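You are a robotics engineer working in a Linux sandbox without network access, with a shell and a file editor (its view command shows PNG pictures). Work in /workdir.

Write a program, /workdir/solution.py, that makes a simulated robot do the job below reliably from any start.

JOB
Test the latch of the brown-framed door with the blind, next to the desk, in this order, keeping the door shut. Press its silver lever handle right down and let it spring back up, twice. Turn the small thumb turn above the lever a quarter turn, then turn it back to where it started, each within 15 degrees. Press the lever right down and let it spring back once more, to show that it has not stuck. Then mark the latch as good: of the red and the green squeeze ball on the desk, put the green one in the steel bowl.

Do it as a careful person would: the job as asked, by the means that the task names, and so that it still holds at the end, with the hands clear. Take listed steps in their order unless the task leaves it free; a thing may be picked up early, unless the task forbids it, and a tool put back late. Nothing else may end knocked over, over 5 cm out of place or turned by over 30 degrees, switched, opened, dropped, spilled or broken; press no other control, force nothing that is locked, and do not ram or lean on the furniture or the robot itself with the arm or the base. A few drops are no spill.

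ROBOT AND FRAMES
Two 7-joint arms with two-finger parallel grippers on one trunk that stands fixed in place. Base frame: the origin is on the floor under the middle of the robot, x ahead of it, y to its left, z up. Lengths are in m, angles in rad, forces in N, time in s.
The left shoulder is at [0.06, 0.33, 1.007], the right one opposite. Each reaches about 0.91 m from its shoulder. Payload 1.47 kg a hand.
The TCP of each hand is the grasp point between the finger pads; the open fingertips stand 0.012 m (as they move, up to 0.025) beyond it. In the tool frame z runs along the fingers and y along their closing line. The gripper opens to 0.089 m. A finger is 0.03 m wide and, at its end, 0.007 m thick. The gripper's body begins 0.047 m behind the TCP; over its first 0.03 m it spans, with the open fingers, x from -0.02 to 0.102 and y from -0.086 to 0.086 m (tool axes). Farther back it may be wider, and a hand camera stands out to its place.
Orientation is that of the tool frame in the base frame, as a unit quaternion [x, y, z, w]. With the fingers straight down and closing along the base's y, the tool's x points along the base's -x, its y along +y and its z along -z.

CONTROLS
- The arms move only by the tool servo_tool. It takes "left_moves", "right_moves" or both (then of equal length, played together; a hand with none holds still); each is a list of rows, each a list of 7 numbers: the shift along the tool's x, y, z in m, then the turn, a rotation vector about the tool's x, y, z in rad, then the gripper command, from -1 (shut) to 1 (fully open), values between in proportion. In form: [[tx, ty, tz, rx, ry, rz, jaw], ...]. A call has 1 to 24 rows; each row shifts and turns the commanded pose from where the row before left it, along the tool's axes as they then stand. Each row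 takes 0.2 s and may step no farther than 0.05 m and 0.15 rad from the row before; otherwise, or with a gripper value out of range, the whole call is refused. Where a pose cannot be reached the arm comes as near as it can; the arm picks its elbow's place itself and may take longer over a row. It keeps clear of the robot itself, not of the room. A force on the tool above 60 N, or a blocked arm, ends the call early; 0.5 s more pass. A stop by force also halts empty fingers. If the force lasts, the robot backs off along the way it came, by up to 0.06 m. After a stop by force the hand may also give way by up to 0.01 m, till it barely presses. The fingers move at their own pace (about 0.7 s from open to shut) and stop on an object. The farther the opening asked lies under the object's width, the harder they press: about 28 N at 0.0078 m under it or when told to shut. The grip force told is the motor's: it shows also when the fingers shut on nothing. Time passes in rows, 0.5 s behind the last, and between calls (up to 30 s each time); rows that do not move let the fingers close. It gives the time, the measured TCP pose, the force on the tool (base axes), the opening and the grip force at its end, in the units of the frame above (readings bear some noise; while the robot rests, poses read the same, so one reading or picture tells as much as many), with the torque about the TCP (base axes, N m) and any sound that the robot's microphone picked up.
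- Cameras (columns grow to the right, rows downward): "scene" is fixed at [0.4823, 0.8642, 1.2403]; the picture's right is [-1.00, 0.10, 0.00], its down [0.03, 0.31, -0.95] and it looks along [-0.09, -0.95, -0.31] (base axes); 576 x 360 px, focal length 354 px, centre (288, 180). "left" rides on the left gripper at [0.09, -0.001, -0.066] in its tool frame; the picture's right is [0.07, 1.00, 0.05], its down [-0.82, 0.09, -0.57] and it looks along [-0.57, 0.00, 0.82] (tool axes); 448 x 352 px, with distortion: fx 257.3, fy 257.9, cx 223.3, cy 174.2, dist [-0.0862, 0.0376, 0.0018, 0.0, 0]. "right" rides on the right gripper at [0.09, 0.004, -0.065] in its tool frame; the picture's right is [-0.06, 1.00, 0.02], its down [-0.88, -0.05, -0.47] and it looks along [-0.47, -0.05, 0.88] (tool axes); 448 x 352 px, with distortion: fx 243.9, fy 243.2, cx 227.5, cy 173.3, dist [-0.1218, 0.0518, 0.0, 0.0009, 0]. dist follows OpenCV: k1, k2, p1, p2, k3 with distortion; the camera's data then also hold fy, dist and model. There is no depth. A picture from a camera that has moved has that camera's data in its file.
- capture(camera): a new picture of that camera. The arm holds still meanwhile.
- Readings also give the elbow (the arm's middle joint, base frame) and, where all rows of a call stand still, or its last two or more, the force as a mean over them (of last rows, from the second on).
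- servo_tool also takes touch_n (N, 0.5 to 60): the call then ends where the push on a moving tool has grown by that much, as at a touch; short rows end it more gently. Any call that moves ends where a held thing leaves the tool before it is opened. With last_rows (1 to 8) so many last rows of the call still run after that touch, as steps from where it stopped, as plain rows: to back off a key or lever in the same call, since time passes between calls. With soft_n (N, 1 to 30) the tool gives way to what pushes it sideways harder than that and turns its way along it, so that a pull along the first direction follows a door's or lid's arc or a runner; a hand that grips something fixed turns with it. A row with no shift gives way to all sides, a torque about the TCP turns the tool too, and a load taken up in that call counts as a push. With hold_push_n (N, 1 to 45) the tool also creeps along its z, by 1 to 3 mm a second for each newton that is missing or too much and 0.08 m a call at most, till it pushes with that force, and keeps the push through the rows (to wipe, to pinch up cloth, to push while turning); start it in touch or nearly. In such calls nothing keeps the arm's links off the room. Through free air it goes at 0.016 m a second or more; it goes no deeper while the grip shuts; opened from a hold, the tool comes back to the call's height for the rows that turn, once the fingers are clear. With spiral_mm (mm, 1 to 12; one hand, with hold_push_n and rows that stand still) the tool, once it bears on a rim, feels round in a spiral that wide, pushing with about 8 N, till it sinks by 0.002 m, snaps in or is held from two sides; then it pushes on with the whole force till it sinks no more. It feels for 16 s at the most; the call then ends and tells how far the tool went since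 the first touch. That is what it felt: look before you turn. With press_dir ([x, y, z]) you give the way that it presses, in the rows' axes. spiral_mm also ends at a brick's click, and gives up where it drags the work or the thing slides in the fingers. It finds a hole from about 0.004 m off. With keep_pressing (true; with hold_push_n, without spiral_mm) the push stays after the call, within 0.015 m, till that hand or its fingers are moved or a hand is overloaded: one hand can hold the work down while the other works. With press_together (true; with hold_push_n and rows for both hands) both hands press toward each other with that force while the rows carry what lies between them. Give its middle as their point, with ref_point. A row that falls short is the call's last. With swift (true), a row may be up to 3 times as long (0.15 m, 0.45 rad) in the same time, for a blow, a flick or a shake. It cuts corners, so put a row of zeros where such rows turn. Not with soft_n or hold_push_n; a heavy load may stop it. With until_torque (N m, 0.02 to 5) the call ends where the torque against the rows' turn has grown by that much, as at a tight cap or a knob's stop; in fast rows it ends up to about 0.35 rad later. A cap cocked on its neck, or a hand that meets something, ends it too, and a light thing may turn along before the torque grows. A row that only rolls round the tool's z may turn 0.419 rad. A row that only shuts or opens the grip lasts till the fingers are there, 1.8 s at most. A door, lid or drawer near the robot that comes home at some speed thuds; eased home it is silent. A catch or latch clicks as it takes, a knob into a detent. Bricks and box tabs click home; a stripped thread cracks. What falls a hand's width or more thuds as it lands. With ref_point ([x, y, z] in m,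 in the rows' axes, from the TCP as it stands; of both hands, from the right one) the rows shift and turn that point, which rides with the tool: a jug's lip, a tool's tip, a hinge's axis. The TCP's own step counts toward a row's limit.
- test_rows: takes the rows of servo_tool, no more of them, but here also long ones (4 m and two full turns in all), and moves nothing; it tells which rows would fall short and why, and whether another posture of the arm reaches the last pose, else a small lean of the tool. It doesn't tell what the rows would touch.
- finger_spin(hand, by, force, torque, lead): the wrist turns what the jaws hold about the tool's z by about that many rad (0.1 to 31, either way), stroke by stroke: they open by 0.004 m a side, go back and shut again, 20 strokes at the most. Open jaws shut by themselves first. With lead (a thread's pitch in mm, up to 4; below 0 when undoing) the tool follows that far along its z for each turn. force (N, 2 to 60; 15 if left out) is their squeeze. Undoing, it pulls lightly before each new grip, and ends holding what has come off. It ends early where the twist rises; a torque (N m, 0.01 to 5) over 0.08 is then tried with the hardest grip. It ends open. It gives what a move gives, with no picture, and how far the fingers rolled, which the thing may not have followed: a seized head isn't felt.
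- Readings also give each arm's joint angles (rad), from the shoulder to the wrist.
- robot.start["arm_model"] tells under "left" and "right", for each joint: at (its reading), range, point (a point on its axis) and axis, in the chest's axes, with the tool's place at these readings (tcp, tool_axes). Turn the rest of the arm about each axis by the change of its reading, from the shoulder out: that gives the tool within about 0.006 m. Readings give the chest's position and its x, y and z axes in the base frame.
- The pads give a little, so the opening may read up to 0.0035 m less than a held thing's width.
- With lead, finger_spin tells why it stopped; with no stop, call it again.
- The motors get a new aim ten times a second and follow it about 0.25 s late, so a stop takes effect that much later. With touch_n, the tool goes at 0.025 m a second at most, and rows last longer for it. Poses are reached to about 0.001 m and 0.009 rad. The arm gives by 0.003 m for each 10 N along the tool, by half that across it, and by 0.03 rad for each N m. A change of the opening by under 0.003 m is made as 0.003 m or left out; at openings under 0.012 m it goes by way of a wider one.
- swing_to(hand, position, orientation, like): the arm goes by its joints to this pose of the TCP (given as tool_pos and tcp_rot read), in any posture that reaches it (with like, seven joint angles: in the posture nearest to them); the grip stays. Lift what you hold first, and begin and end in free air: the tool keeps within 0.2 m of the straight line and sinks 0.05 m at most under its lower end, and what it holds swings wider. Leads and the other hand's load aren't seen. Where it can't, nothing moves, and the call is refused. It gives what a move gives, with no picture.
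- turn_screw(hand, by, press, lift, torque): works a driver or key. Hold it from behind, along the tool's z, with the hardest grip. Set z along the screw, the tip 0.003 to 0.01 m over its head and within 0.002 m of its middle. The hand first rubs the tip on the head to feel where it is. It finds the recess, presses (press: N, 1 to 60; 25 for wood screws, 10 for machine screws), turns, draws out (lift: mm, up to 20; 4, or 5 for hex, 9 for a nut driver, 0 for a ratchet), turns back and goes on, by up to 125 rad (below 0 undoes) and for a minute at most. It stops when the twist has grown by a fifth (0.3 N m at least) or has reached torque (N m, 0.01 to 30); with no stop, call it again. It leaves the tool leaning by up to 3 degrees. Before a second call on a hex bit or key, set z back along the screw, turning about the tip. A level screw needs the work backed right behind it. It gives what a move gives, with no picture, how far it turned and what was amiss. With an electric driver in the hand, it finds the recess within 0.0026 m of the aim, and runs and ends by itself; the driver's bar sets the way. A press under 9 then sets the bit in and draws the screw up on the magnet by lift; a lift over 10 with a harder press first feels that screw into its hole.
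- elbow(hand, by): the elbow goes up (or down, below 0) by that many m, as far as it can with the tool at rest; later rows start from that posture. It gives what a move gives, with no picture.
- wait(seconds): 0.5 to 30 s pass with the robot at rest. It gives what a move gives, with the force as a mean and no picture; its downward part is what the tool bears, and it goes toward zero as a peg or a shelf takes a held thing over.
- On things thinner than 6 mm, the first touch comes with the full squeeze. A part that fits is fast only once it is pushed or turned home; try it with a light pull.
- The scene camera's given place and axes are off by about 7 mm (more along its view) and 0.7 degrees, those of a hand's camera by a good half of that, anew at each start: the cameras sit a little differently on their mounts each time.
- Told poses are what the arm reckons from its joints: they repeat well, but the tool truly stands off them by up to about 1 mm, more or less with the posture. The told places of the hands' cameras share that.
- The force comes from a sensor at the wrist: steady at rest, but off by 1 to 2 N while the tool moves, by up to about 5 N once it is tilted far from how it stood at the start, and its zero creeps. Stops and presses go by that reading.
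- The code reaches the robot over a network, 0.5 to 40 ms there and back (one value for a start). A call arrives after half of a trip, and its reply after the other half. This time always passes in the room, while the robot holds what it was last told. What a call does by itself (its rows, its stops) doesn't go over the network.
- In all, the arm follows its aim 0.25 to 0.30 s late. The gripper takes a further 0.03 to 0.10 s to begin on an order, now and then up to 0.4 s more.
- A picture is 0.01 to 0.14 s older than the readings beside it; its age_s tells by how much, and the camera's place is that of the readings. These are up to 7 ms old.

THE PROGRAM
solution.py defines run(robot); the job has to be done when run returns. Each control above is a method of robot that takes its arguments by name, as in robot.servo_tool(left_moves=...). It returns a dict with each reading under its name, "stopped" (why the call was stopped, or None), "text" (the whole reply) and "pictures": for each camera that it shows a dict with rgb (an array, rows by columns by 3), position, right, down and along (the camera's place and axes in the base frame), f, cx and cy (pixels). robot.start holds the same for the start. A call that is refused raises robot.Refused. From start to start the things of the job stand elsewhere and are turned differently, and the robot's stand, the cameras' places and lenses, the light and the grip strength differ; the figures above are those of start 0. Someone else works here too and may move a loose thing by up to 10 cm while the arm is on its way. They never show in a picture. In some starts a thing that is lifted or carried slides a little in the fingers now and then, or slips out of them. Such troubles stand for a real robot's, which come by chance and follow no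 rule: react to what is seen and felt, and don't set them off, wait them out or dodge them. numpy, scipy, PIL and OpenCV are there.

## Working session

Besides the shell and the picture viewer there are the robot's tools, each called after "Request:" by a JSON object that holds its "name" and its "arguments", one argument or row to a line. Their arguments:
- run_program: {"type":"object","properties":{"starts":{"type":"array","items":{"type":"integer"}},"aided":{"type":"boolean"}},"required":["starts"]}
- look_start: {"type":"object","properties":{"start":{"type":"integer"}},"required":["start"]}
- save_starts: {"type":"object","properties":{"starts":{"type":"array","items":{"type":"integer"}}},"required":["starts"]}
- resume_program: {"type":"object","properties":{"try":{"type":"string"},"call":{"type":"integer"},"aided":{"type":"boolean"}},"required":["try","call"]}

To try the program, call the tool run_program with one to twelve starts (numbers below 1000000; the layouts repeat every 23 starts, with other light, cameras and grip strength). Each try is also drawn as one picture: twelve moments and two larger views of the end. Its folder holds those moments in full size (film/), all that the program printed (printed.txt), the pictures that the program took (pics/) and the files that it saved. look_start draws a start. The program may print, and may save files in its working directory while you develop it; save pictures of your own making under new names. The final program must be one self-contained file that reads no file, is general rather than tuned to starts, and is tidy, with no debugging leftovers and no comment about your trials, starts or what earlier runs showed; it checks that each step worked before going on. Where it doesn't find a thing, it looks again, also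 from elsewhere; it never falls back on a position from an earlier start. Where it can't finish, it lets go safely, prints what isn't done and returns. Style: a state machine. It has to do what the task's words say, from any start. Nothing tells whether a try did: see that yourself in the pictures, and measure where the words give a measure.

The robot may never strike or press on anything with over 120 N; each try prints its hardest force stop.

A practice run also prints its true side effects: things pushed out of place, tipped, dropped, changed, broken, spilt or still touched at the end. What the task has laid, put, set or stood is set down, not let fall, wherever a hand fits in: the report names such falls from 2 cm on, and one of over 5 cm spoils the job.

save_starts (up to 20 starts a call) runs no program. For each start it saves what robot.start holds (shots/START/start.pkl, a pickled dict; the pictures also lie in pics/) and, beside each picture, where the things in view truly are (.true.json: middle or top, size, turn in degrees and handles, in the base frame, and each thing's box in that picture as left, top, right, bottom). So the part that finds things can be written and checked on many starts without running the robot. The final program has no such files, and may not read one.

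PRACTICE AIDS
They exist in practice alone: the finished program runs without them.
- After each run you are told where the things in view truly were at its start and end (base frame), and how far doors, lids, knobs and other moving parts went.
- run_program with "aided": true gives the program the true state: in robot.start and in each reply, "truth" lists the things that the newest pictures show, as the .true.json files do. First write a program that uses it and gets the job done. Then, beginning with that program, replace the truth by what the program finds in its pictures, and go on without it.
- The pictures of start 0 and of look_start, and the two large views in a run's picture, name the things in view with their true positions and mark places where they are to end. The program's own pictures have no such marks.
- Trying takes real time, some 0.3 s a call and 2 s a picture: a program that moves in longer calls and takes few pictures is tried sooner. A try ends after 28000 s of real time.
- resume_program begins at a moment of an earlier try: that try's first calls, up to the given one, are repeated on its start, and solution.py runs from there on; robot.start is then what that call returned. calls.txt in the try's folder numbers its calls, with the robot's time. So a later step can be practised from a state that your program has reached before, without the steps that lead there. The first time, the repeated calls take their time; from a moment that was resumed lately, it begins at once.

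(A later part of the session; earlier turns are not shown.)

Request:
{"name": "run_program", "arguments": {
  "starts": [20,21,22,46,51,52,53,54,108,43,44,45]
}}

```text
start 20: the program ran to its end; ended at 251 s after 176 calls; force stops 0; side effects: none; picture: runs/030_start20/film.png
truly, at the start (base frame, m): courtyard door lever middle [0.293, -0.398, 1.007], turned to -0.0 degrees (shut 0.0, open 40.0); courtyard door thumb turn middle [0.372, -0.399, 1.071], turned to -0.0 degrees (shut 0.0, open 90.0); green squeeze ball middle [0.356, 0.216, 0.77]; steel finger bath bowl middle [0.599, 0.067, 0.767], turned -52.0 degrees; courtyard door middle [0.138, -0.612, 1.095], turned to 0.0 degrees (shut 0.0, open 80.0)
truly, at the end (base frame, m): green squeeze ball middle [0.6, 0.065, 0.774]; steel finger bath bowl middle [0.599, 0.067, 0.767], turned -52.0 degrees; red squeeze ball middle [0.466, 0.316, 0.77]; right desk drawer middle [0.529, 0.344, 0.667], slid to 0.0 (shut 0.0, open 0.312)
truly, parts that move: courtyard door lever turns from 0 (shut) to 40 (open) degrees: -0 at the start, -0 to 40 on the way, -0 at the end; courtyard door thumb turn turns from 0 (shut) to 90 (open) degrees: -0 at the start, -0 to 89 on the way, 0 at the end; courtyard door turns from 0 (shut) to 80 (open) degrees: 0 at the start, 0 to 0 on the way, -0 at the end; right desk drawer slides from 0 (shut) to 312 (open) mm: 0 at the start, 0 to 0 on the way, 0 at the end
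Thumb turn at [ 0.3436 -0.401   1.0711]; the door faces -48.1 degrees.
The lever is seen level (-1 degrees).
The thumb turn is seen at -1 degrees.
First press of the lever: stop felt, after 40 degrees and 19 N.
The lever is seen level (0 degrees).
Second press of the lever: stop felt, after 40 degrees and 23 N.
The lever is seen level (0 degrees).
Quarter turn of the thumb turn: turned by 89 degrees.
The thumb turn is seen at 1 degrees.
Turning the thumb turn back: seen 2 degrees from where it started.
Last press of the lever: stop felt, after 40 degrees and 19 N.
The lever is seen level (1 degrees).
Green ball at [0.353 0.22  0.775], bowl's rim at [0.594 0.073 0.794].
Done: the latch is tested and the green ball lies in the bowl.

start 21: the program ran to its end; ended at 212 s after 151 calls; force stops 0; side effects: none; picture: runs/030_start21/film.png
truly, at the start (base frame, m): courtyard door lever middle [0.419, -0.401, 1.033], turned to -0.0 degrees (shut 0.0, open 40.0); courtyard door thumb turn middle [0.504, -0.387, 1.098], turned to -0.0 degrees (shut 0.0, open 90.0); green squeeze ball middle [0.37, 0.278, 0.791]; steel finger bath bowl middle [0.505, 0.295, 0.784], turned 150.0 degrees
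truly, at the end (base frame, m): courtyard door lever middle [0.419, -0.401, 1.033], turned to -0.0 degrees (shut 0.0, open 40.0); courtyard door thumb turn middle [0.504, -0.387, 1.098], turned to -0.0 degrees (shut 0.0, open 90.0); green squeeze ball middle [0.507, 0.296, 0.795]; steel finger bath bowl middle [0.505, 0.295, 0.784], turned 150.0 degrees; red squeeze ball middle [0.471, 0.407, 0.791]; right desk drawer middle [0.534, 0.45, 0.683], slid to 0.0 (shut 0.0, open 0.344)
truly, parts that move: courtyard door lever turns from 0 (shut) to 40 (open) degrees: -0 at the start, -0 to 40 on the way, -0 at the end; courtyard door thumb turn turns from 0 (shut) to 90 (open) degrees: -0 at the start, -0 to 89.9 on the way, -0 at the end; courtyard door turns from 0 (shut) to 80 (open) degrees: 0 at the start, 0 to 0 on the way, -0 at the end; right desk drawer slides from 0 (shut) to 344 (open) mm: 0 at the start, 0 to 0 on the way, 0 at the end
Thumb turn at [ 0.4825 -0.4042  1.0977]; the door faces -38.5 degrees.
The lever is seen level (0 degrees).
The thumb turn is seen at 0 degrees.
First press of the lever: stop felt, after 41 degrees and 27 N.
The lever is seen level (0 degrees).
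Second press of the lever: stop felt, after 41 degrees and 27 N.
The lever is seen level (0 degrees).
Quarter turn of the thumb turn: turned by 90 degrees.
The thumb turn is seen at 0 degrees.
Turning the thumb turn back: seen 0 degrees from where it started.
Last press of the lever: stop felt, after 41 degrees and 27 N.
The lever is seen level (1 degrees).
Green ball at [0.377 0.276 0.79 ], bowl's rim at [0.506 0.293 0.81 ].
Done: the latch is tested and the green ball lies in the bowl.

start 22: the program ran to its end; ended at 227 s after 159 calls; force stops 0; side effects: none; picture: runs/030_start22/film.png
truly, at the start (base frame, m): courtyard door lever middle [0.357, -0.371, 1.045], turned to -0.0 degrees (shut 0.0, open 40.0); courtyard door thumb turn middle [0.436, -0.361, 1.112], turned to -0.0 degrees (shut 0.0, open 90.0); green squeeze ball middle [0.339, 0.247, 0.796]; steel finger bath bowl middle [0.632, 0.074, 0.793], turned -139.0 degrees; courtyard door middle [0.231, -0.603, 1.137], turned to 0.0 degrees (shut 0.0, open 80.0)
truly, at the end (base frame, m): courtyard door lever middle [0.357, -0.371, 1.045], turned to -0.0 degrees (shut 0.0, open 40.0); courtyard door thumb turn middle [0.436, -0.361, 1.112], turned to -0.0 degrees (shut 0.0, open 90.0); green squeeze ball middle [0.632, 0.076, 0.8]; steel finger bath bowl middle [0.632, 0.074, 0.793], turned -139.0 degrees; courtyard door middle [0.231, -0.603, 1.137], turned to -0.0 degrees (shut 0.0, open 80.0); red squeeze ball middle [0.436, 0.361, 0.796]; right desk drawer middle [0.494, 0.397, 0.689], slid to -0.0 (shut 0.0, open 0.313)
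truly, parts that move: courtyard door lever turns from 0 (shut) to 40 (open) degrees: -0 at the start, -0 to 40 on the way, -0 at the end; courtyard door thumb turn turns from 0 (shut) to 90 (open) degrees: -0 at the start, -0 to 89.9 on the way, -0 at the end; courtyard door turns from 0 (shut) to 80 (open) degrees: 0 at the start, 0 to 0 on the way, -0 at the end; right desk drawer slides from 0 (shut) to 313 (open) mm: -0 at the start, -0 to -0 on the way, -0 at the end
Thumb turn at [ 0.4107 -0.3737  1.1121]; the door faces -40.6 degrees.
The lever is seen level (0 degrees).
The thumb turn is seen at 0 degrees.
First press of the lever: stop felt, after 41 degrees and 28 N.
The lever is seen level (1 degrees).
Second press of the lever: stop felt, after 41 degrees and 27 N.
The lever is seen level (0 degrees).
Quarter turn of the thumb turn: turned by 90 degrees.
The thumb turn is seen at 0 degrees.
Turning the thumb turn back: seen 0 degrees from where it started.
Last press of the lever: stop felt, after 42 degrees and 29 N.
The lever is seen level (3 degrees).
Green ball at [0.343 0.242 0.792], bowl's rim at [0.64 0.07 0.81].
Done: the latch is tested and the green ball lies in the bowl.

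start 46: the program ran to its end; ended at 202 s after 144 calls; force stops 0; side effects: none; picture: runs/030_start46/film.png
truly, at the start (base frame, m): courtyard door lever middle [0.388, -0.416, 1.016], turned to -0.0 degrees (shut 0.0, open 40.0); courtyard door thumb turn middle [0.467, -0.41, 1.081], turned to -0.0 degrees (shut 0.0, open 90.0); green squeeze ball middle [0.402, 0.204, 0.775]; steel finger bath bowl middle [0.607, 0.221, 0.774], turned 76.0 degrees; courtyard door middle [0.249, -0.643, 1.106], turned to 0.0 degrees (shut 0.0, open 80.0)
truly, at the end (base frame, m): courtyard door lever middle [0.388, -0.416, 1.016], turned to -0.0 degrees (shut 0.0, open 40.0); green squeeze ball middle [0.607, 0.217, 0.779]; steel finger bath bowl middle [0.607, 0.221, 0.774], turned 76.0 degrees; red squeeze ball middle [0.505, 0.313, 0.775]; right desk drawer middle [0.565, 0.347, 0.67], slid to 0.0 (shut 0.0, open 0.314); courtyard door middle [0.249, -0.643, 1.106], turned to -0.0 degrees (shut 0.0, open 80.0); laptop lid middle [0.76, 0.562, 0.762], turned to -0.0 degrees (shut 0.0, open 115.0); laptop middle [0.76, 0.562, 0.752], turned -149.0 degrees
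truly, parts that move: courtyard door lever turns from 0 (shut) to 40 (open) degrees: -0 at the start, -0 to 40 on the way, -0 at the end; courtyard door thumb turn turns from 0 (shut) to 90 (open) degrees: -0 at the start, -0 to 89.8 on the way, 0 at the end; courtyard door turns from 0 (shut) to 80 (open) degrees: 0 at the start, 0 to 0.1 on the way, -0 at the end; right desk drawer slides from 0 (shut) to 314 (open) mm: 0 at the start, 0 to 0 on the way, 0 at the end; laptop lid turns from 0 (shut) to 115 (open) degrees: -0 at the start, -0 to -0 on the way, -0 at the end
Thumb turn at [ 0.4396 -0.4173  1.081 ]; the door faces -44.0 degrees.
The lever is seen level (1 degrees).
The thumb turn is seen at 0 degrees.
First press of the lever: stop felt, after 41 degrees and 15 N.
The lever is seen level (-2 degrees).
Second press of the lever: stop felt, after 41 degrees and 14 N.
The lever is seen level (-3 degrees).
Quarter turn of the thumb turn: turned by 90 degrees.
The thumb turn is seen at 1 degrees.
Turning the thumb turn back: seen 1 degrees from where it started.
Last press of the lever: stop felt, after 41 degrees and 15 N.
The lever is seen level (-2 degrees).
Green ball at [0.398 0.205 0.78 ], bowl's rim at [0.6   0.223 0.801].
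Done: the latch is tested and the green ball lies in the bowl.

start 51: the program ran to its end; ended at 217 s after 151 calls; force stops 0; side effects: none; picture: runs/030_start51/film.png
truly, at the start (base frame, m): courtyard door lever middle [0.293, -0.424, 1.165], turned to -0.0 degrees (shut 0.0, open 40.0); courtyard door thumb turn middle [0.383, -0.423, 1.239], turned to -0.0 degrees (shut 0.0, open 90.0); green squeeze ball middle [0.359, 0.271, 0.889]; steel finger bath bowl middle [0.56, 0.014, 0.886], turned -120.0 degrees; red squeeze ball middle [0.483, 0.384, 0.889]; courtyard door middle [0.12, -0.666, 1.267], turned to 0.0 degrees (shut 0.0, open 80.0)
truly, at the end (base frame, m): courtyard door lever middle [0.293, -0.424, 1.165], turned to -0.0 degrees (shut 0.0, open 40.0); courtyard door thumb turn middle [0.383, -0.423, 1.239], turned to -0.0 degrees (shut 0.0, open 90.0); green squeeze ball middle [0.563, 0.013, 0.893]; steel finger bath bowl middle [0.56, 0.014, 0.886], turned -120.0 degrees; red squeeze ball middle [0.483, 0.384, 0.889]; courtyard door middle [0.12, -0.666, 1.267], turned to -0.0 degrees (shut 0.0, open 80.0)
truly, parts that move: courtyard door lever turns from 0 (shut) to 40 (open) degrees: -0 at the start, -0 to 40 on the way, -0 at the end; courtyard door thumb turn turns from 0 (shut) to 90 (open) degrees: -0 at the start, -0 to 90 on the way, -0 at the end; courtyard door turns from 0 (shut) to 80 (open) degrees: 0 at the start, 0 to 0 on the way, -0 at the end
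Thumb turn at [ 0.3536 -0.431   1.237 ]; the door faces -47.8 degrees.
The lever is seen level (0 degrees).
The thumb turn is seen at 0 degrees.
First press of the lever: stop felt, after 40 degrees and 11 N.
The lever is seen level (0 degrees).
Second press of the lever: stop felt, after 40 degrees and 11 N.
The lever is seen level (-1 degrees).
Quarter turn of the thumb turn: turned by 90 degrees.
The thumb turn is seen at 0 degrees.
Turning the thumb turn back: seen 0 degrees from where it started.
Last press of the lever: stop felt, after 40 degrees and 13 N.
The lever is seen level (-1 degrees).
Green ball at [0.362 0.268 0.887], bowl's rim at [0.565 0.008 0.91 ].
Done: the latch is tested and the green ball lies in the bowl.

start 52: the program ran to its end; ended at 241 s after 161 calls; force stops 0; side effects: none; picture: runs/030_start52/film.png
truly, at the start (base frame, m): courtyard door lever middle [0.313, -0.453, 1.127], turned to -0.0 degrees (shut 0.0, open 40.0); courtyard door thumb turn middle [0.401, -0.449, 1.198], turned to -0.0 degrees (shut 0.0, open 90.0); green squeeze ball middle [0.348, 0.232, 0.858]; steel finger bath bowl middle [0.532, 0.208, 0.854], turned 13.0 degrees; courtyard door middle [0.153, -0.698, 1.226], turned to 0.0 degrees (shut 0.0, open 80.0)
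truly, at the end (base frame, m): courtyard door lever middle [0.313, -0.453, 1.127], turned to -0.0 degrees (shut 0.0, open 40.0); green squeeze ball middle [0.533, 0.205, 0.862]; steel finger bath bowl middle [0.532, 0.208, 0.854], turned 13.0 degrees; red squeeze ball middle [0.465, 0.348, 0.858]; right desk drawer middle [0.533, 0.384, 0.742], slid to 0.0 (shut 0.0, open 0.347)
truly, parts that move: courtyard door lever turns from 0 (shut) to 40 (open) degrees: -0 at the start, -0 to 40 on the way, -0 at the end; courtyard door thumb turn turns from 0 (shut) to 90 (open) degrees: -0 at the start, -0 to 89.8 on the way, -0 at the end; courtyard door turns from 0 (shut) to 80 (open) degrees: 0 at the start, 0 to 0 on the way, -0 at the end; right desk drawer slides from 0 (shut) to 347 (open) mm: 0 at the start, 0 to 0 on the way, 0 at the end
Thumb turn at [ 0.3715 -0.4571  1.1982]; the door faces -45.5 degrees.
The lever is seen level (0 degrees).
The thumb turn is seen at 0 degrees.
First press of the lever: stop felt, after 40 degrees and 26 N.
The lever is seen level (-1 degrees).
Second press of the lever: stop felt, after 40 degrees and 25 N.
The lever is seen level (-1 degrees).
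Quarter turn of the thumb turn: turned by 90 degrees.
The thumb turn is seen at 0 degrees.
Turning the thumb turn back: seen 0 degrees from where it started.
Last press of the lever: stop felt, after 40 degrees and 24 N.
The lever is seen level (-1 degrees).
Green ball at [0.344 0.235 0.864], bowl's rim at [0.523 0.212 0.885].
Done: the latch is tested and the green ball lies in the bowl.

start 53: the program ran to its end; ended at 229 s after 162 calls; force stops 0; side effects: none; picture: runs/030_start53/film.png
truly, at the start (base frame, m): courtyard door lever middle [0.567, -0.694, 1.102], turned to -0.0 degrees (shut 0.0, open 40.0); courtyard door thumb turn middle [0.653, -0.68, 1.172], turned to -0.0 degrees (shut 0.0, open 90.0); green squeeze ball middle [0.523, -0.012, 0.841]; steel finger bath bowl middle [0.734, -0.065, 0.835], turned -31.0 degrees
truly, at the end (base frame, m): courtyard door lever middle [0.567, -0.694, 1.102], turned to -0.0 degrees (shut 0.0, open 40.0); courtyard door thumb turn middle [0.653, -0.68, 1.172], turned to -0.0 degrees (shut 0.0, open 90.0); green squeeze ball middle [0.738, -0.062, 0.844]; steel finger bath bowl middle [0.734, -0.065, 0.835], turned -31.0 degrees; red squeeze ball middle [0.625, 0.117, 0.841]; right desk drawer middle [0.688, 0.16, 0.726], slid to 0.0 (shut 0.0, open 0.346)
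truly, parts that move: courtyard door lever turns from 0 (shut) to 40 (open) degrees: -0 at the start, -0 to 40 on the way, -0 at the end; courtyard door thumb turn turns from 0 (shut) to 90 (open) degrees: -0 at the start, -0 to 90 on the way, -0 at the end; courtyard door turns from 0 (shut) to 80 (open) degrees: 0 at the start, 0 to 0 on the way, -0 at the end; right desk drawer slides from 0 (shut) to 346 (open) mm: 0 at the start, 0 to 0 on the way, 0 at the end
Thumb turn at [ 0.6228 -0.6894  1.1715]; the door faces -38.3 degrees.
The lever is seen level (1 degrees).
The thumb turn is seen at 0 degrees.
First press of the lever: stop felt, after 41 degrees and 23 N.
The lever is seen level (0 degrees).
Second press of the lever: stop felt, after 41 degrees and 25 N.
The lever is seen level (1 degrees).
Quarter turn of the thumb turn: turned by 90 degrees.
The thumb turn is seen at 0 degrees.
Turning the thumb turn back: seen 0 degrees from where it started.
Last press of the lever: stop felt, after 41 degrees and 25 N.
The lever is seen level (0 degrees).
Green ball at [ 0.523 -0.011  0.841], bowl's rim at [ 0.734 -0.064  0.859].
Done: the latch is tested and the green ball lies in the bowl.

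start 54: the program ran to its end; ended at 229 s after 168 calls; force stops 0; side effects: none; picture: runs/030_start54/film.png
truly, at the start (base frame, m): courtyard door lever middle [0.469, -0.675, 1.124], turned to -0.0 degrees (shut 0.0, open 40.0); courtyard door thumb turn middle [0.557, -0.669, 1.196], turned to -0.0 degrees (shut 0.0, open 90.0); green squeeze ball middle [0.487, 0.011, 0.856]; steel finger bath bowl middle [0.699, -0.107, 0.853], turned 124.0 degrees; courtyard door middle [0.316, -0.925, 1.224], turned to 0.0 degrees (shut 0.0, open 80.0)
truly, at the end (base frame, m): green squeeze ball middle [0.708, -0.106, 0.86]; steel finger bath bowl middle [0.699, -0.107, 0.853], turned 124.0 degrees; red squeeze ball middle [0.601, 0.13, 0.856]; right desk drawer middle [0.667, 0.168, 0.739], slid to 0.0 (shut 0.0, open 0.347)
truly, parts that move: courtyard door lever turns from 0 (shut) to 40 (open) degrees: -0 at the start, -0 to 40 on the way, -0 at the end; courtyard door thumb turn turns from 0 (shut) to 90 (open) degrees: -0 at the start, -0 to 90 on the way, -0 at the end; courtyard door turns from 0 (shut) to 80 (open) degrees: 0 at the start, 0 to 0 on the way, -0 at the end; right desk drawer slides from 0 (shut) to 347 (open) mm: 0 at the start, 0 to 0 on the way, 0 at the end
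Thumb turn at [ 0.5252 -0.6761  1.1958]; the door faces -44.0 degrees.
The lever is seen level (1 degrees).
The thumb turn is seen at 0 degrees.
First press of the lever: stop felt, after 41 degrees and 15 N.
The lever is seen level (0 degrees).
Second press of the lever: stop felt, after 41 degrees and 18 N.
The lever is seen level (0 degrees).
Quarter turn of the thumb turn: turned by 90 degrees.
The thumb turn is seen at 1 degrees.
Turning the thumb turn back: seen 1 degrees from where it started.
Last press of the lever: stop felt, after 41 degrees and 21 N.
The lever is seen level (0 degrees).
Green ball at [0.483 0.014 0.86 ], bowl's rim at [ 0.698 -0.105  0.884].
Done: the latch is tested and the green ball lies in the bowl.

start 108: the program ran to its end; ended at 250 s after 178 calls; force stops 0; side effects: none; picture: runs/030_start108/film.png
truly, at the start (base frame, m): courtyard door lever middle [0.283, -0.402, 1.014], turned to -0.0 degrees (shut 0.0, open 40.0); courtyard door thumb turn middle [0.362, -0.401, 1.078], turned to -0.0 degrees (shut 0.0, open 90.0); green squeeze ball middle [0.336, 0.212, 0.771]; steel finger bath bowl middle [0.5, 0.17, 0.768], turned 34.0 degrees; courtyard door middle [0.132, -0.618, 1.103], turned to 0.0 degrees (shut 0.0, open 80.0)
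truly, at the end (base frame, m): green squeeze ball middle [0.503, 0.167, 0.775]; steel finger bath bowl middle [0.5, 0.17, 0.768], turned 34.0 degrees; red squeeze ball middle [0.445, 0.313, 0.771]; right desk drawer middle [0.507, 0.343, 0.666], slid to 0.0 (shut 0.0, open 0.312)
truly, parts that move: courtyard door lever turns from 0 (shut) to 40 (open) degrees: -0 at the start, -0 to 40 on the way, -0 at the end; courtyard door thumb turn turns from 0 (shut) to 90 (open) degrees: -0 at the start, -0 to 89.4 on the way, -0 at the end; courtyard door turns from 0 (shut) to 80 (open) degrees: 0 at the start, 0 to 0.1 on the way, -0 at the end; right desk drawer slides from 0 (shut) to 312 (open) mm: 0 at the start, 0 to 0 on the way, 0 at the end; laptop lid turns from 0 (shut) to 115 (open) degrees: -0 at the start, -0 to -0 on the way, -0 at the end
Thumb turn at [ 0.3326 -0.4024  1.0792]; the door faces -47.3 degrees.
The lever is seen level (1 degrees).
The thumb turn is seen at -1 degrees.
First press of the lever: stop felt, after 40 degrees and 17 N.
The lever is seen level (0 degrees).
Second press of the lever: stop felt, after 40 degrees and 15 N.
The lever is seen level (-1 degrees).
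Quarter turn of the thumb turn: turned by 89 degrees.
The thumb turn is seen at 0 degrees.
Turning the thumb turn back: seen 1 degrees from where it started.
Last press of the lever: stop felt, after 39 degrees and 19 N.
The lever is seen level (-1 degrees).
Green ball at [0.337 0.215 0.77 ], bowl's rim at [0.503 0.173 0.792].
Done: the latch is tested and the green ball lies in the bowl.

start 43: the program ran to its end; ended at 335 s after 220 calls; force stops 0; side effects: none; picture: runs/030_start43/film.png
truly, at the start (base frame, m): courtyard door lever middle [0.293, -0.398, 1.007], turned to -0.0 degrees (shut 0.0, open 40.0); courtyard door thumb turn middle [0.372, -0.399, 1.071], turned to -0.0 degrees (shut 0.0, open 90.0); green squeeze ball middle [0.356, 0.216, 0.77]; steel finger bath bowl middle [0.599, 0.067, 0.767], turned -52.0 degrees; courtyard door middle [0.138, -0.612, 1.095], turned to 0.0 degrees (shut 0.0, open 80.0)
truly, at the end (base frame, m): courtyard door lever middle [0.293, -0.398, 1.007], turned to -0.0 degrees (shut 0.0, open 40.0); courtyard door thumb turn middle [0.372, -0.399, 1.071], turned to -0.0 degrees (shut 0.0, open 90.0); green squeeze ball middle [0.601, 0.063, 0.774]; steel finger bath bowl middle [0.599, 0.066, 0.767], turned -53.0 degrees; red squeeze ball middle [0.466, 0.316, 0.77]; right desk drawer middle [0.529, 0.344, 0.667], slid to 0.0 (shut 0.0, open 0.312)
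truly, parts that move: courtyard door lever turns from 0 (shut) to 40 (open) degrees: -0 at the start, -0 to 40 on the way, -0 at the end; courtyard door thumb turn turns from 0 (shut) to 90 (open) degrees: -0 at the start, -0 to 89.2 on the way, -0 at the end; courtyard door turns from 0 (shut) to 80 (open) degrees: 0 at the start, 0 to 0 on the way, -0 at the end; right desk drawer slides from 0 (shut) to 312 (open) mm: 0 at the start, 0 to 0 on the way, 0 at the end
Thumb turn at [ 0.3479 -0.4168  1.0679]; the door faces -48.3 degrees.
The lever is seen level (1 degrees).
The thumb turn is seen at -1 degrees.
First press of the lever: stop felt, after 41 degrees and 12 N.
The lever is seen level (2 degrees).
Second press of the lever: stop felt, after 41 degrees and 12 N.
The lever is seen level (1 degrees).
Quarter turn of the thumb turn: turned by 89 degrees.
The thumb turn is seen at 0 degrees.
Turning the thumb turn back: seen 1 degrees from where it started.
PRESS_LEVER: the lever's stop was not felt (1 N at 3 degrees)
Thumb turn at [ 0.3478 -0.4162  1.0682]; the door faces -48.1 degrees.
The lever is seen level (1 degrees).
The thumb turn is seen at -1 degrees.
PRESS_LEVER: the lever's stop was not felt (1 N at 1 degrees)
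Thumb turn at [ 0.348  -0.4165  1.0681]; the door faces -48.3 degrees.
The lever is seen level (0 degrees).
The thumb turn is seen at 0 degrees.
Last press of the lever: stop felt, after 41 degrees and 15 N.
The lever is seen level (0 degrees).
Green ball at [0.357 0.211 0.772], bowl's rim at [0.593 0.067 0.79 ].
Done: the latch is tested and the green ball lies in the bowl.

start 44: the program ran to its end; ended at 226 s after 164 calls; force stops 0; side effects: none; picture: runs/030_start44/film.png
truly, at the start (base frame, m): courtyard door lever middle [0.419, -0.401, 1.033], turned to -0.0 degrees (shut 0.0, open 40.0); courtyard door thumb turn middle [0.504, -0.387, 1.098], turned to -0.0 degrees (shut 0.0, open 90.0); green squeeze ball middle [0.37, 0.278, 0.791]; steel finger bath bowl middle [0.505, 0.295, 0.784], turned 150.0 degrees; courtyard door middle [0.291, -0.663, 1.123], turned to 0.0 degrees (shut 0.0, open 80.0)
truly, at the end (base frame, m): green squeeze ball middle [0.501, 0.294, 0.795]; steel finger bath bowl middle [0.505, 0.295, 0.784], turned 150.0 degrees; red squeeze ball middle [0.471, 0.407, 0.791]; right desk drawer middle [0.534, 0.45, 0.683], slid to 0.0 (shut 0.0, open 0.344)
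truly, parts that move: courtyard door lever turns from 0 (shut) to 40 (open) degrees: -0 at the start, -0 to 40 on the way, -0 at the end; courtyard door thumb turn turns from 0 (shut) to 90 (open) degrees: -0 at the start, -0 to 90 on the way, -0 at the end; courtyard door turns from 0 (shut) to 80 (open) degrees: 0 at the start, 0 to 0 on the way, -0 at the end; right desk drawer slides from 0 (shut) to 344 (open) mm: 0 at the start, 0 to 0 on the way, 0 at the end
Thumb turn at [ 0.4704 -0.3937  1.0987]; the door faces -38.3 degrees.
The lever is seen level (0 degrees).
The thumb turn is seen at 0 degrees.
First press of the lever: stop felt, after 42 degrees and 28 N.
The lever is seen level (2 degrees).
Second press of the lever: stop felt, after 42 degrees and 27 N.
The lever is seen level (0 degrees).
Quarter turn of the thumb turn: turned by 90 degrees.
The thumb turn is seen at -1 degrees.
Turning the thumb turn back: seen -1 degrees from where it started.
Last press of the lever: stop felt, after 42 degrees and 28 N.
The lever is seen level (0 degrees).
Green ball at [0.371 0.277 0.786], bowl's rim at [0.506 0.294 0.806].
Done: the latch is tested and the green ball lies in the bowl.

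start 45: the program ran to its end; ended at 229 s after 150 calls; force stops 0; side effects: none; picture: runs/030_start45/film.png
truly, at the start (base frame, m): courtyard door lever middle [0.357, -0.371, 1.045], turned to -0.0 degrees (shut 0.0, open 40.0); courtyard door thumb turn middle [0.436, -0.361, 1.112], turned to -0.0 degrees (shut 0.0, open 90.0); green squeeze ball middle [0.339, 0.247, 0.796]; steel finger bath bowl middle [0.632, 0.074, 0.793], turned -139.0 degrees; courtyard door middle [0.231, -0.603, 1.137], turned to 0.0 degrees (shut 0.0, open 80.0)
truly, at the end (base frame, m): courtyard door lever middle [0.357, -0.371, 1.045], turned to -0.0 degrees (shut 0.0, open 40.0); courtyard door thumb turn middle [0.436, -0.361, 1.112], turned to 0.1 degrees (shut 0.0, open 90.0); green squeeze ball middle [0.634, 0.077, 0.8]; steel finger bath bowl middle [0.633, 0.074, 0.793], turned -139.0 degrees; red squeeze ball middle [0.436, 0.361, 0.796]; right desk drawer middle [0.494, 0.397, 0.689], slid to -0.0 (shut 0.0, open 0.313)
truly, parts that move: courtyard door lever turns from 0 (shut) to 40 (open) degrees: -0 at the start, -0 to 40 on the way, -0 at the end; courtyard door thumb turn turns from 0 (shut) to 90 (open) degrees: -0 at the start, -0 to 90 on the way, 0.1 at the end; courtyard door turns from 0 (shut) to 80 (open) degrees: 0 at the start, 0 to 0 on the way, -0 at the end; right desk drawer slides from 0 (shut) to 313 (open) mm: -0 at the start, -0 to -0 on the way, -0 at the end
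Thumb turn at [ 0.4054 -0.3674  1.1124]; the door faces -41.0 degrees.
The lever is seen level (0 degrees).
The thumb turn is seen at 0 degrees.
First press of the lever: stop felt, after 40 degrees and 19 N.
The lever is seen level (-1 degrees).
Second press of the lever: stop felt, after 40 degrees and 18 N.
The lever is seen level (-1 degrees).
Quarter turn of the thumb turn: turned by 90 degrees.
The thumb turn is seen at 0 degrees.
Turning the thumb turn back: seen 0 degrees from where it started.
Last press of the lever: stop felt, after 41 degrees and 21 N.
The lever is seen level (-2 degrees).
Green ball at [0.341 0.247 0.783], bowl's rim at [0.645 0.067 0.805].
Done: the latch is tested and the green ball lies in the bowl.
```

```bash
cd /workdir && ls runs/030_start43 runs/030_start43/film; sed -n 95,185p runs/030_start43/calls.txt | cut -c1-260
```

```text
runs/030_start43:
calls.txt
film
film.png
pics
printed.txt
solution.py

runs/030_start43/film:
00_0s.png
01_17s.png
02_49s.png
03_66s.png
04_87s.png
05_111s.png
06_133s.png
07_165s.png
08_200s.png
09_243s.png
10_287s.png
11_335s.png
95 129.1 s swing_to
96 130.1 s swing_to
97 131.1 s swing_to
98 132.2 s swing_to
99 133.2 s swing_to
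100 134.2 s swing_to
101 135.7 s servo_tool
102 136.9 s servo_tool
103 140.5 s servo_tool
104 141.2 s servo_tool
105 143.0 s servo_tool
106 147.9 s servo_tool
107 149.4 s wait
108 154.3 s servo_tool
109 156.3 s servo_tool
110 157.6 s servo_tool
111 157.6 s capture
112 159.4 s servo_tool
113 162.8 s servo_tool
114 163.7 s swing_to
115 164.8 s swing_to
116 165.8 s swing_to
117 166.9 s swing_to
118 167.9 s swing_to
119 169.0 s swing_to
120 170.0 s swing_to
121 171.1 s swing_to
122 172.1 s swing_to
123 173.1 s swing_to
124 174.1 s swing_to
125 175.1 s servo_tool
126 176.4 s servo_tool
127 178.1 s servo_tool
128 188.5 s servo_tool
129 190.3 s servo_tool
130 192.2 s servo_tool
131 193.0 s servo_tool
132 193.0 s capture
133 194.3 s servo_tool
134 194.3 s capture
135 197.7 s servo_tool
136 197.7 s capture
137 200.2 s servo_tool
138 200.2 s capture
139 203.4 s servo_tool
140 206.1 s servo_tool
141 207.2 s servo_tool
142 209.1 s servo_tool
143 210.6 s servo_tool
144 210.7 s capture
145 212.9 s servo_tool
146 213.8 s servo_tool
147 215.1 s servo_tool
148 216.9 s servo_tool
149 228.8 s servo_tool
150 230.6 s servo_tool
151 232.3 s servo_tool
152 233.1 s servo_tool
153 233.1 s capture
154 234.2 s servo_tool
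155 234.2 s capture
156 237.6 s servo_tool
157 237.6 s capture
158 240.1 s servo_tool
159 240.1 s capture
160 243.1 s servo_tool
161 245.8 s servo_tool
162 247.0 s servo_tool
163 248.9 s servo_tool
164 250.5 s servo_tool
165 250.5 s capture
166 252.8 s servo_tool
167 253.8 s servo_tool
168 255.9 s servo_tool
169 256.8 s servo_tool
170 257.8 s servo_tool
171 258.5 s servo_tool
172 259.2 s servo_tool
173 260.0 s servo_tool
174 260.7 s servo_tool
175 261.5 s servo_tool
176 262.2 s servo_tool
177 263.9 s servo_tool
178 264.9 s servo_tool
179 264.9 s capture
180 266.7 s servo_tool
181 268.0 s servo_tool
182 270.4 s servo_tool
183 270.4 s capture
184 272.2 s servo_tool
185 273.7 s servo_tool
```

View /workdir/runs/030_start43/film.png

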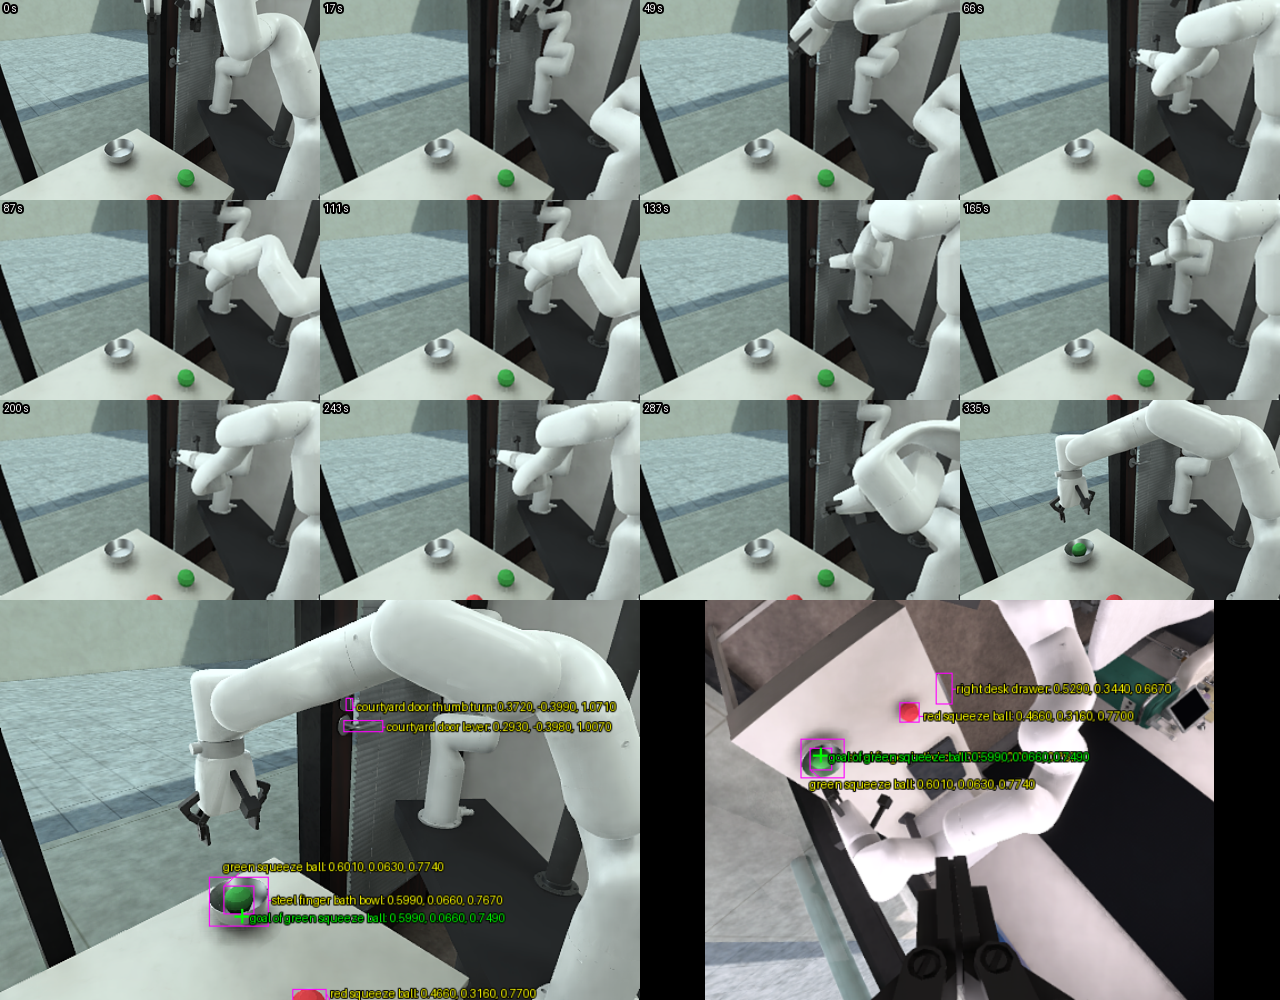

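```bash
cd /workdir && cp solution.py dev/final_030.py && cp -r dev/parts dev/parts_v7 && cat > solution.py <<'E'
import pickle
def run(robot):
    s=robot.start
    print(s['text'][:1500])
    pickle.dump({k:v for k,v in s.items() if k!='pictures'},open('s.pkl','wb'))
    print(robot.test_rows(left_moves=[[-0.008,0,0,0,0,0,-1]]*8)['text'][:1200])
E
```

```text
(no output)
```

Request:
{"name": "resume_program", "arguments": {
  "try": "030_start43",
  "call": 128
}}

```text
start 43: the program ran to its end; ended at 189 s after 1 calls; force stops 0; side effects: none; picture: runs/031_start43/film.png
truly, at the start (base frame, m): courtyard door lever middle [0.293, -0.398, 1.007], turned to -0.0 degrees (shut 0.0, open 40.0); courtyard door thumb turn middle [0.372, -0.399, 1.071], turned to -0.0 degrees (shut 0.0, open 90.0); green squeeze ball middle [0.356, 0.216, 0.77]; steel finger bath bowl middle [0.599, 0.067, 0.767], turned -52.0 degrees; courtyard door middle [0.138, -0.612, 1.095], turned to 0.0 degrees (shut 0.0, open 80.0)
truly, at the end (base frame, m): courtyard door lever middle [0.293, -0.398, 1.007], turned to -0.0 degrees (shut 0.0, open 40.0); courtyard door thumb turn middle [0.372, -0.399, 1.071], turned to -0.0 degrees (shut 0.0, open 90.0); green squeeze ball middle [0.356, 0.216, 0.77]; steel finger bath bowl middle [0.599, 0.067, 0.767], turned -52.0 degrees; courtyard door middle [0.138, -0.612, 1.095], turned to 0.0 degrees (shut 0.0, open 80.0)
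truly, parts that move: courtyard door lever turns from 0 (shut) to 40 (open) degrees: -0 at the start, -0 to 40 on the way, -0 at the end; courtyard door thumb turn turns from 0 (shut) to 90 (open) degrees: -0 at the start, -0 to 89.2 on the way, -0 at the end; courtyard door turns from 0 (shut) to 80 (open) degrees: 0 at the start, 0 to 0 on the way, 0 at the end
t: 188.5
left_tool_pos: [0.2505, -0.3534, 1.1163]
left_tcp_rot: [0.588, -0.418, 0.566, 0.399]
left_contact_force: [-0.5, -0.9, 0.7]
left_wrist_torque: [0.16, 0.05, 0.11]
left_opening: 0.0
left_grip_force: 20.2
left_joint angles: [1.089, 0.461, 0.344, 1.946, 0.239, -0.81, -0.318]
left_elbow: [0.1251, 0.167, 1.2469]
right_tool_pos: [0.1437, -0.112, 1.4285]
right_tcp_rot: [-0.117, 0.937, 0.282, 0.169]
right_contact_force: [0.1, -0.1, -0.1]
right_wrist_torque: [0.02, 0.01, 0.01]
right_opening: 0.0
right_grip_force: 23.0
right_joint angles: [1.087, -0.693, 0.037, 1.41, 0.044, 1.754, -2.243]
right_elbow: [-0.0099, -0.459, 1.2662]
left joints allow a turn about the tool's z of: [4.538, -5.934]
chest position: [-0.0003, -0.0, 1.0071]
chest axes: [[1.0, 0.0, 0.0], [0.0, 1.0, 0.0001], [0.0, -0.0001, 1.0]]
every row is in reach
```

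Request:
{"name": "resume_program", "arguments": {
  "try": "030_start43",
  "call": 127
}}

```text
start 43: the program ran to its end; ended at 178 s after 1 calls; force stops 0; side effects: none; picture: runs/032_start43/film.png
truly, at the start (base frame, m): courtyard door lever middle [0.293, -0.398, 1.007], turned to -0.0 degrees (shut 0.0, open 40.0); courtyard door thumb turn middle [0.372, -0.399, 1.071], turned to -0.0 degrees (shut 0.0, open 90.0); green squeeze ball middle [0.356, 0.216, 0.77]; steel finger bath bowl middle [0.599, 0.067, 0.767], turned -52.0 degrees; courtyard door middle [0.138, -0.612, 1.095], turned to 0.0 degrees (shut 0.0, open 80.0)
truly, at the end (base frame, m): courtyard door lever middle [0.293, -0.398, 1.007], turned to -0.0 degrees (shut 0.0, open 40.0); courtyard door thumb turn middle [0.372, -0.399, 1.071], turned to -0.0 degrees (shut 0.0, open 90.0); green squeeze ball middle [0.356, 0.216, 0.77]; steel finger bath bowl middle [0.599, 0.067, 0.767], turned -52.0 degrees; courtyard door middle [0.138, -0.612, 1.095], turned to 0.0 degrees (shut 0.0, open 80.0)
truly, parts that move: courtyard door lever turns from 0 (shut) to 40 (open) degrees: -0 at the start, -0 to 40 on the way, -0 at the end; courtyard door thumb turn turns from 0 (shut) to 90 (open) degrees: -0 at the start, -0 to 89.2 on the way, -0 at the end; courtyard door turns from 0 (shut) to 80 (open) degrees: 0 at the start, 0 to 0 on the way, 0 at the end
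t: 178.1
left_tool_pos: [0.2038, -0.4093, 1.0844]
left_tcp_rot: [0.57, -0.417, 0.572, 0.417]
left_contact_force: [-0.1, -0.9, 1.0]
left_wrist_torque: [0.17, 0.05, 0.06]
left_opening: 0.0
left_grip_force: 20.2
left_joint angles: [1.237, 0.688, 0.328, 1.712, 0.295, -0.876, -0.407]
left_elbow: [0.1171, 0.113, 1.2019]
right_tool_pos: [0.1437, -0.1119, 1.4285]
right_tcp_rot: [-0.117, 0.937, 0.282, 0.169]
right_contact_force: [-0.5, 0.0, -0.2]
right_wrist_torque: [0.03, -0.07, -0.05]
right_opening: 0.0
right_grip_force: 23.0
right_joint angles: [1.087, -0.693, 0.037, 1.41, 0.044, 1.754, -2.243]
right_elbow: [-0.0099, -0.459, 1.2662]
left joints allow a turn about the tool's z of: [1.222, -3.316]
chest position: [-0.0003, 0.0001, 1.0071]
chest axes: [[1.0, 0.0, 0.0], [0.0, 1.0, 0.0], [0.0, 0.0, 1.0]]
left hand would fall short: row 5, 6, 7, 8 (row 5: the arm would meet the other arm; short by 0.008 m and 0.0 rad; no clear posture reaches the last pose from here; it does with the tool turned by [-0.175, -0.052, -0.192] rad about the base axes)
```

Request:
{"name": "resume_program", "arguments": {
  "try": "030_start43",
  "call": 126
}}

```text
start 43: the program ran to its end; ended at 176 s after 1 calls; force stops 0; side effects: garden lever is still touched; picture: runs/033_start43/film.png
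truly, at the start (base frame, m): courtyard door lever middle [0.293, -0.398, 1.007], turned to -0.0 degrees (shut 0.0, open 40.0); courtyard door thumb turn middle [0.372, -0.399, 1.071], turned to -0.0 degrees (shut 0.0, open 90.0); green squeeze ball middle [0.356, 0.216, 0.77]; steel finger bath bowl middle [0.599, 0.067, 0.767], turned -52.0 degrees; courtyard door middle [0.138, -0.612, 1.095], turned to 0.0 degrees (shut 0.0, open 80.0)
truly, at the end (base frame, m): courtyard door lever middle [0.293, -0.398, 1.006], turned to 2.7 degrees (shut 0.0, open 40.0); courtyard door thumb turn middle [0.372, -0.399, 1.071], turned to -0.0 degrees (shut 0.0, open 90.0); green squeeze ball middle [0.356, 0.216, 0.77]; steel finger bath bowl middle [0.599, 0.067, 0.767], turned -52.0 degrees; courtyard door middle [0.138, -0.612, 1.095], turned to 0.0 degrees (shut 0.0, open 80.0)
truly, parts that move: courtyard door lever turns from 0 (shut) to 40 (open) degrees: -0 at the start, -0 to 40 on the way, 2.7 at the end; courtyard door thumb turn turns from 0 (shut) to 90 (open) degrees: -0 at the start, -0 to 89.2 on the way, -0 at the end; courtyard door turns from 0 (shut) to 80 (open) degrees: 0 at the start, 0 to 0 on the way, 0 at the end
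t: 176.4
left_tool_pos: [0.2269, -0.4314, 1.0233]
left_tcp_rot: [0.569, -0.417, 0.572, 0.418]
left_contact_force: [-0.2, -1.6, 2.5]
left_wrist_torque: [0.13, 0.04, 0.02]
left_opening: 0.0
left_grip_force: 20.2
left_joint angles: [1.218, 0.885, 0.314, 1.569, 0.192, -0.911, -0.367]
left_elbow: [0.1341, 0.082, 1.1539]
left hand out of reach, approached as far as the arm can: row 4 (row 4: the arm would meet the other arm; short by 0.005 m and 0.0 rad)
right_tool_pos: [0.1437, -0.1119, 1.4285]
right_tcp_rot: [-0.117, 0.937, 0.282, 0.169]
right_contact_force: [-0.5, 0.0, -0.2]
right_wrist_torque: [0.02, -0.06, -0.04]
right_opening: 0.0
right_grip_force: 23.0
right_joint angles: [1.087, -0.693, 0.037, 1.41, 0.044, 1.754, -2.243]
right_elbow: [-0.0099, -0.459, 1.2662]
left joints allow a turn about the tool's z of: [1.222, -3.665]
chest position: [-0.0003, 0.0001, 1.0071]
chest axes: [[1.0, 0.0, 0.0], [0.0, 1.0, 0.0], [0.0, 0.0, 1.0]]
left hand would fall short: row 1, 2, 3, 4, 5, 6, 7, 8 (row 1: the arm would meet the other arm; short by 0.008 m and 0.0 rad; another posture of the arm reaches the last pose)
```

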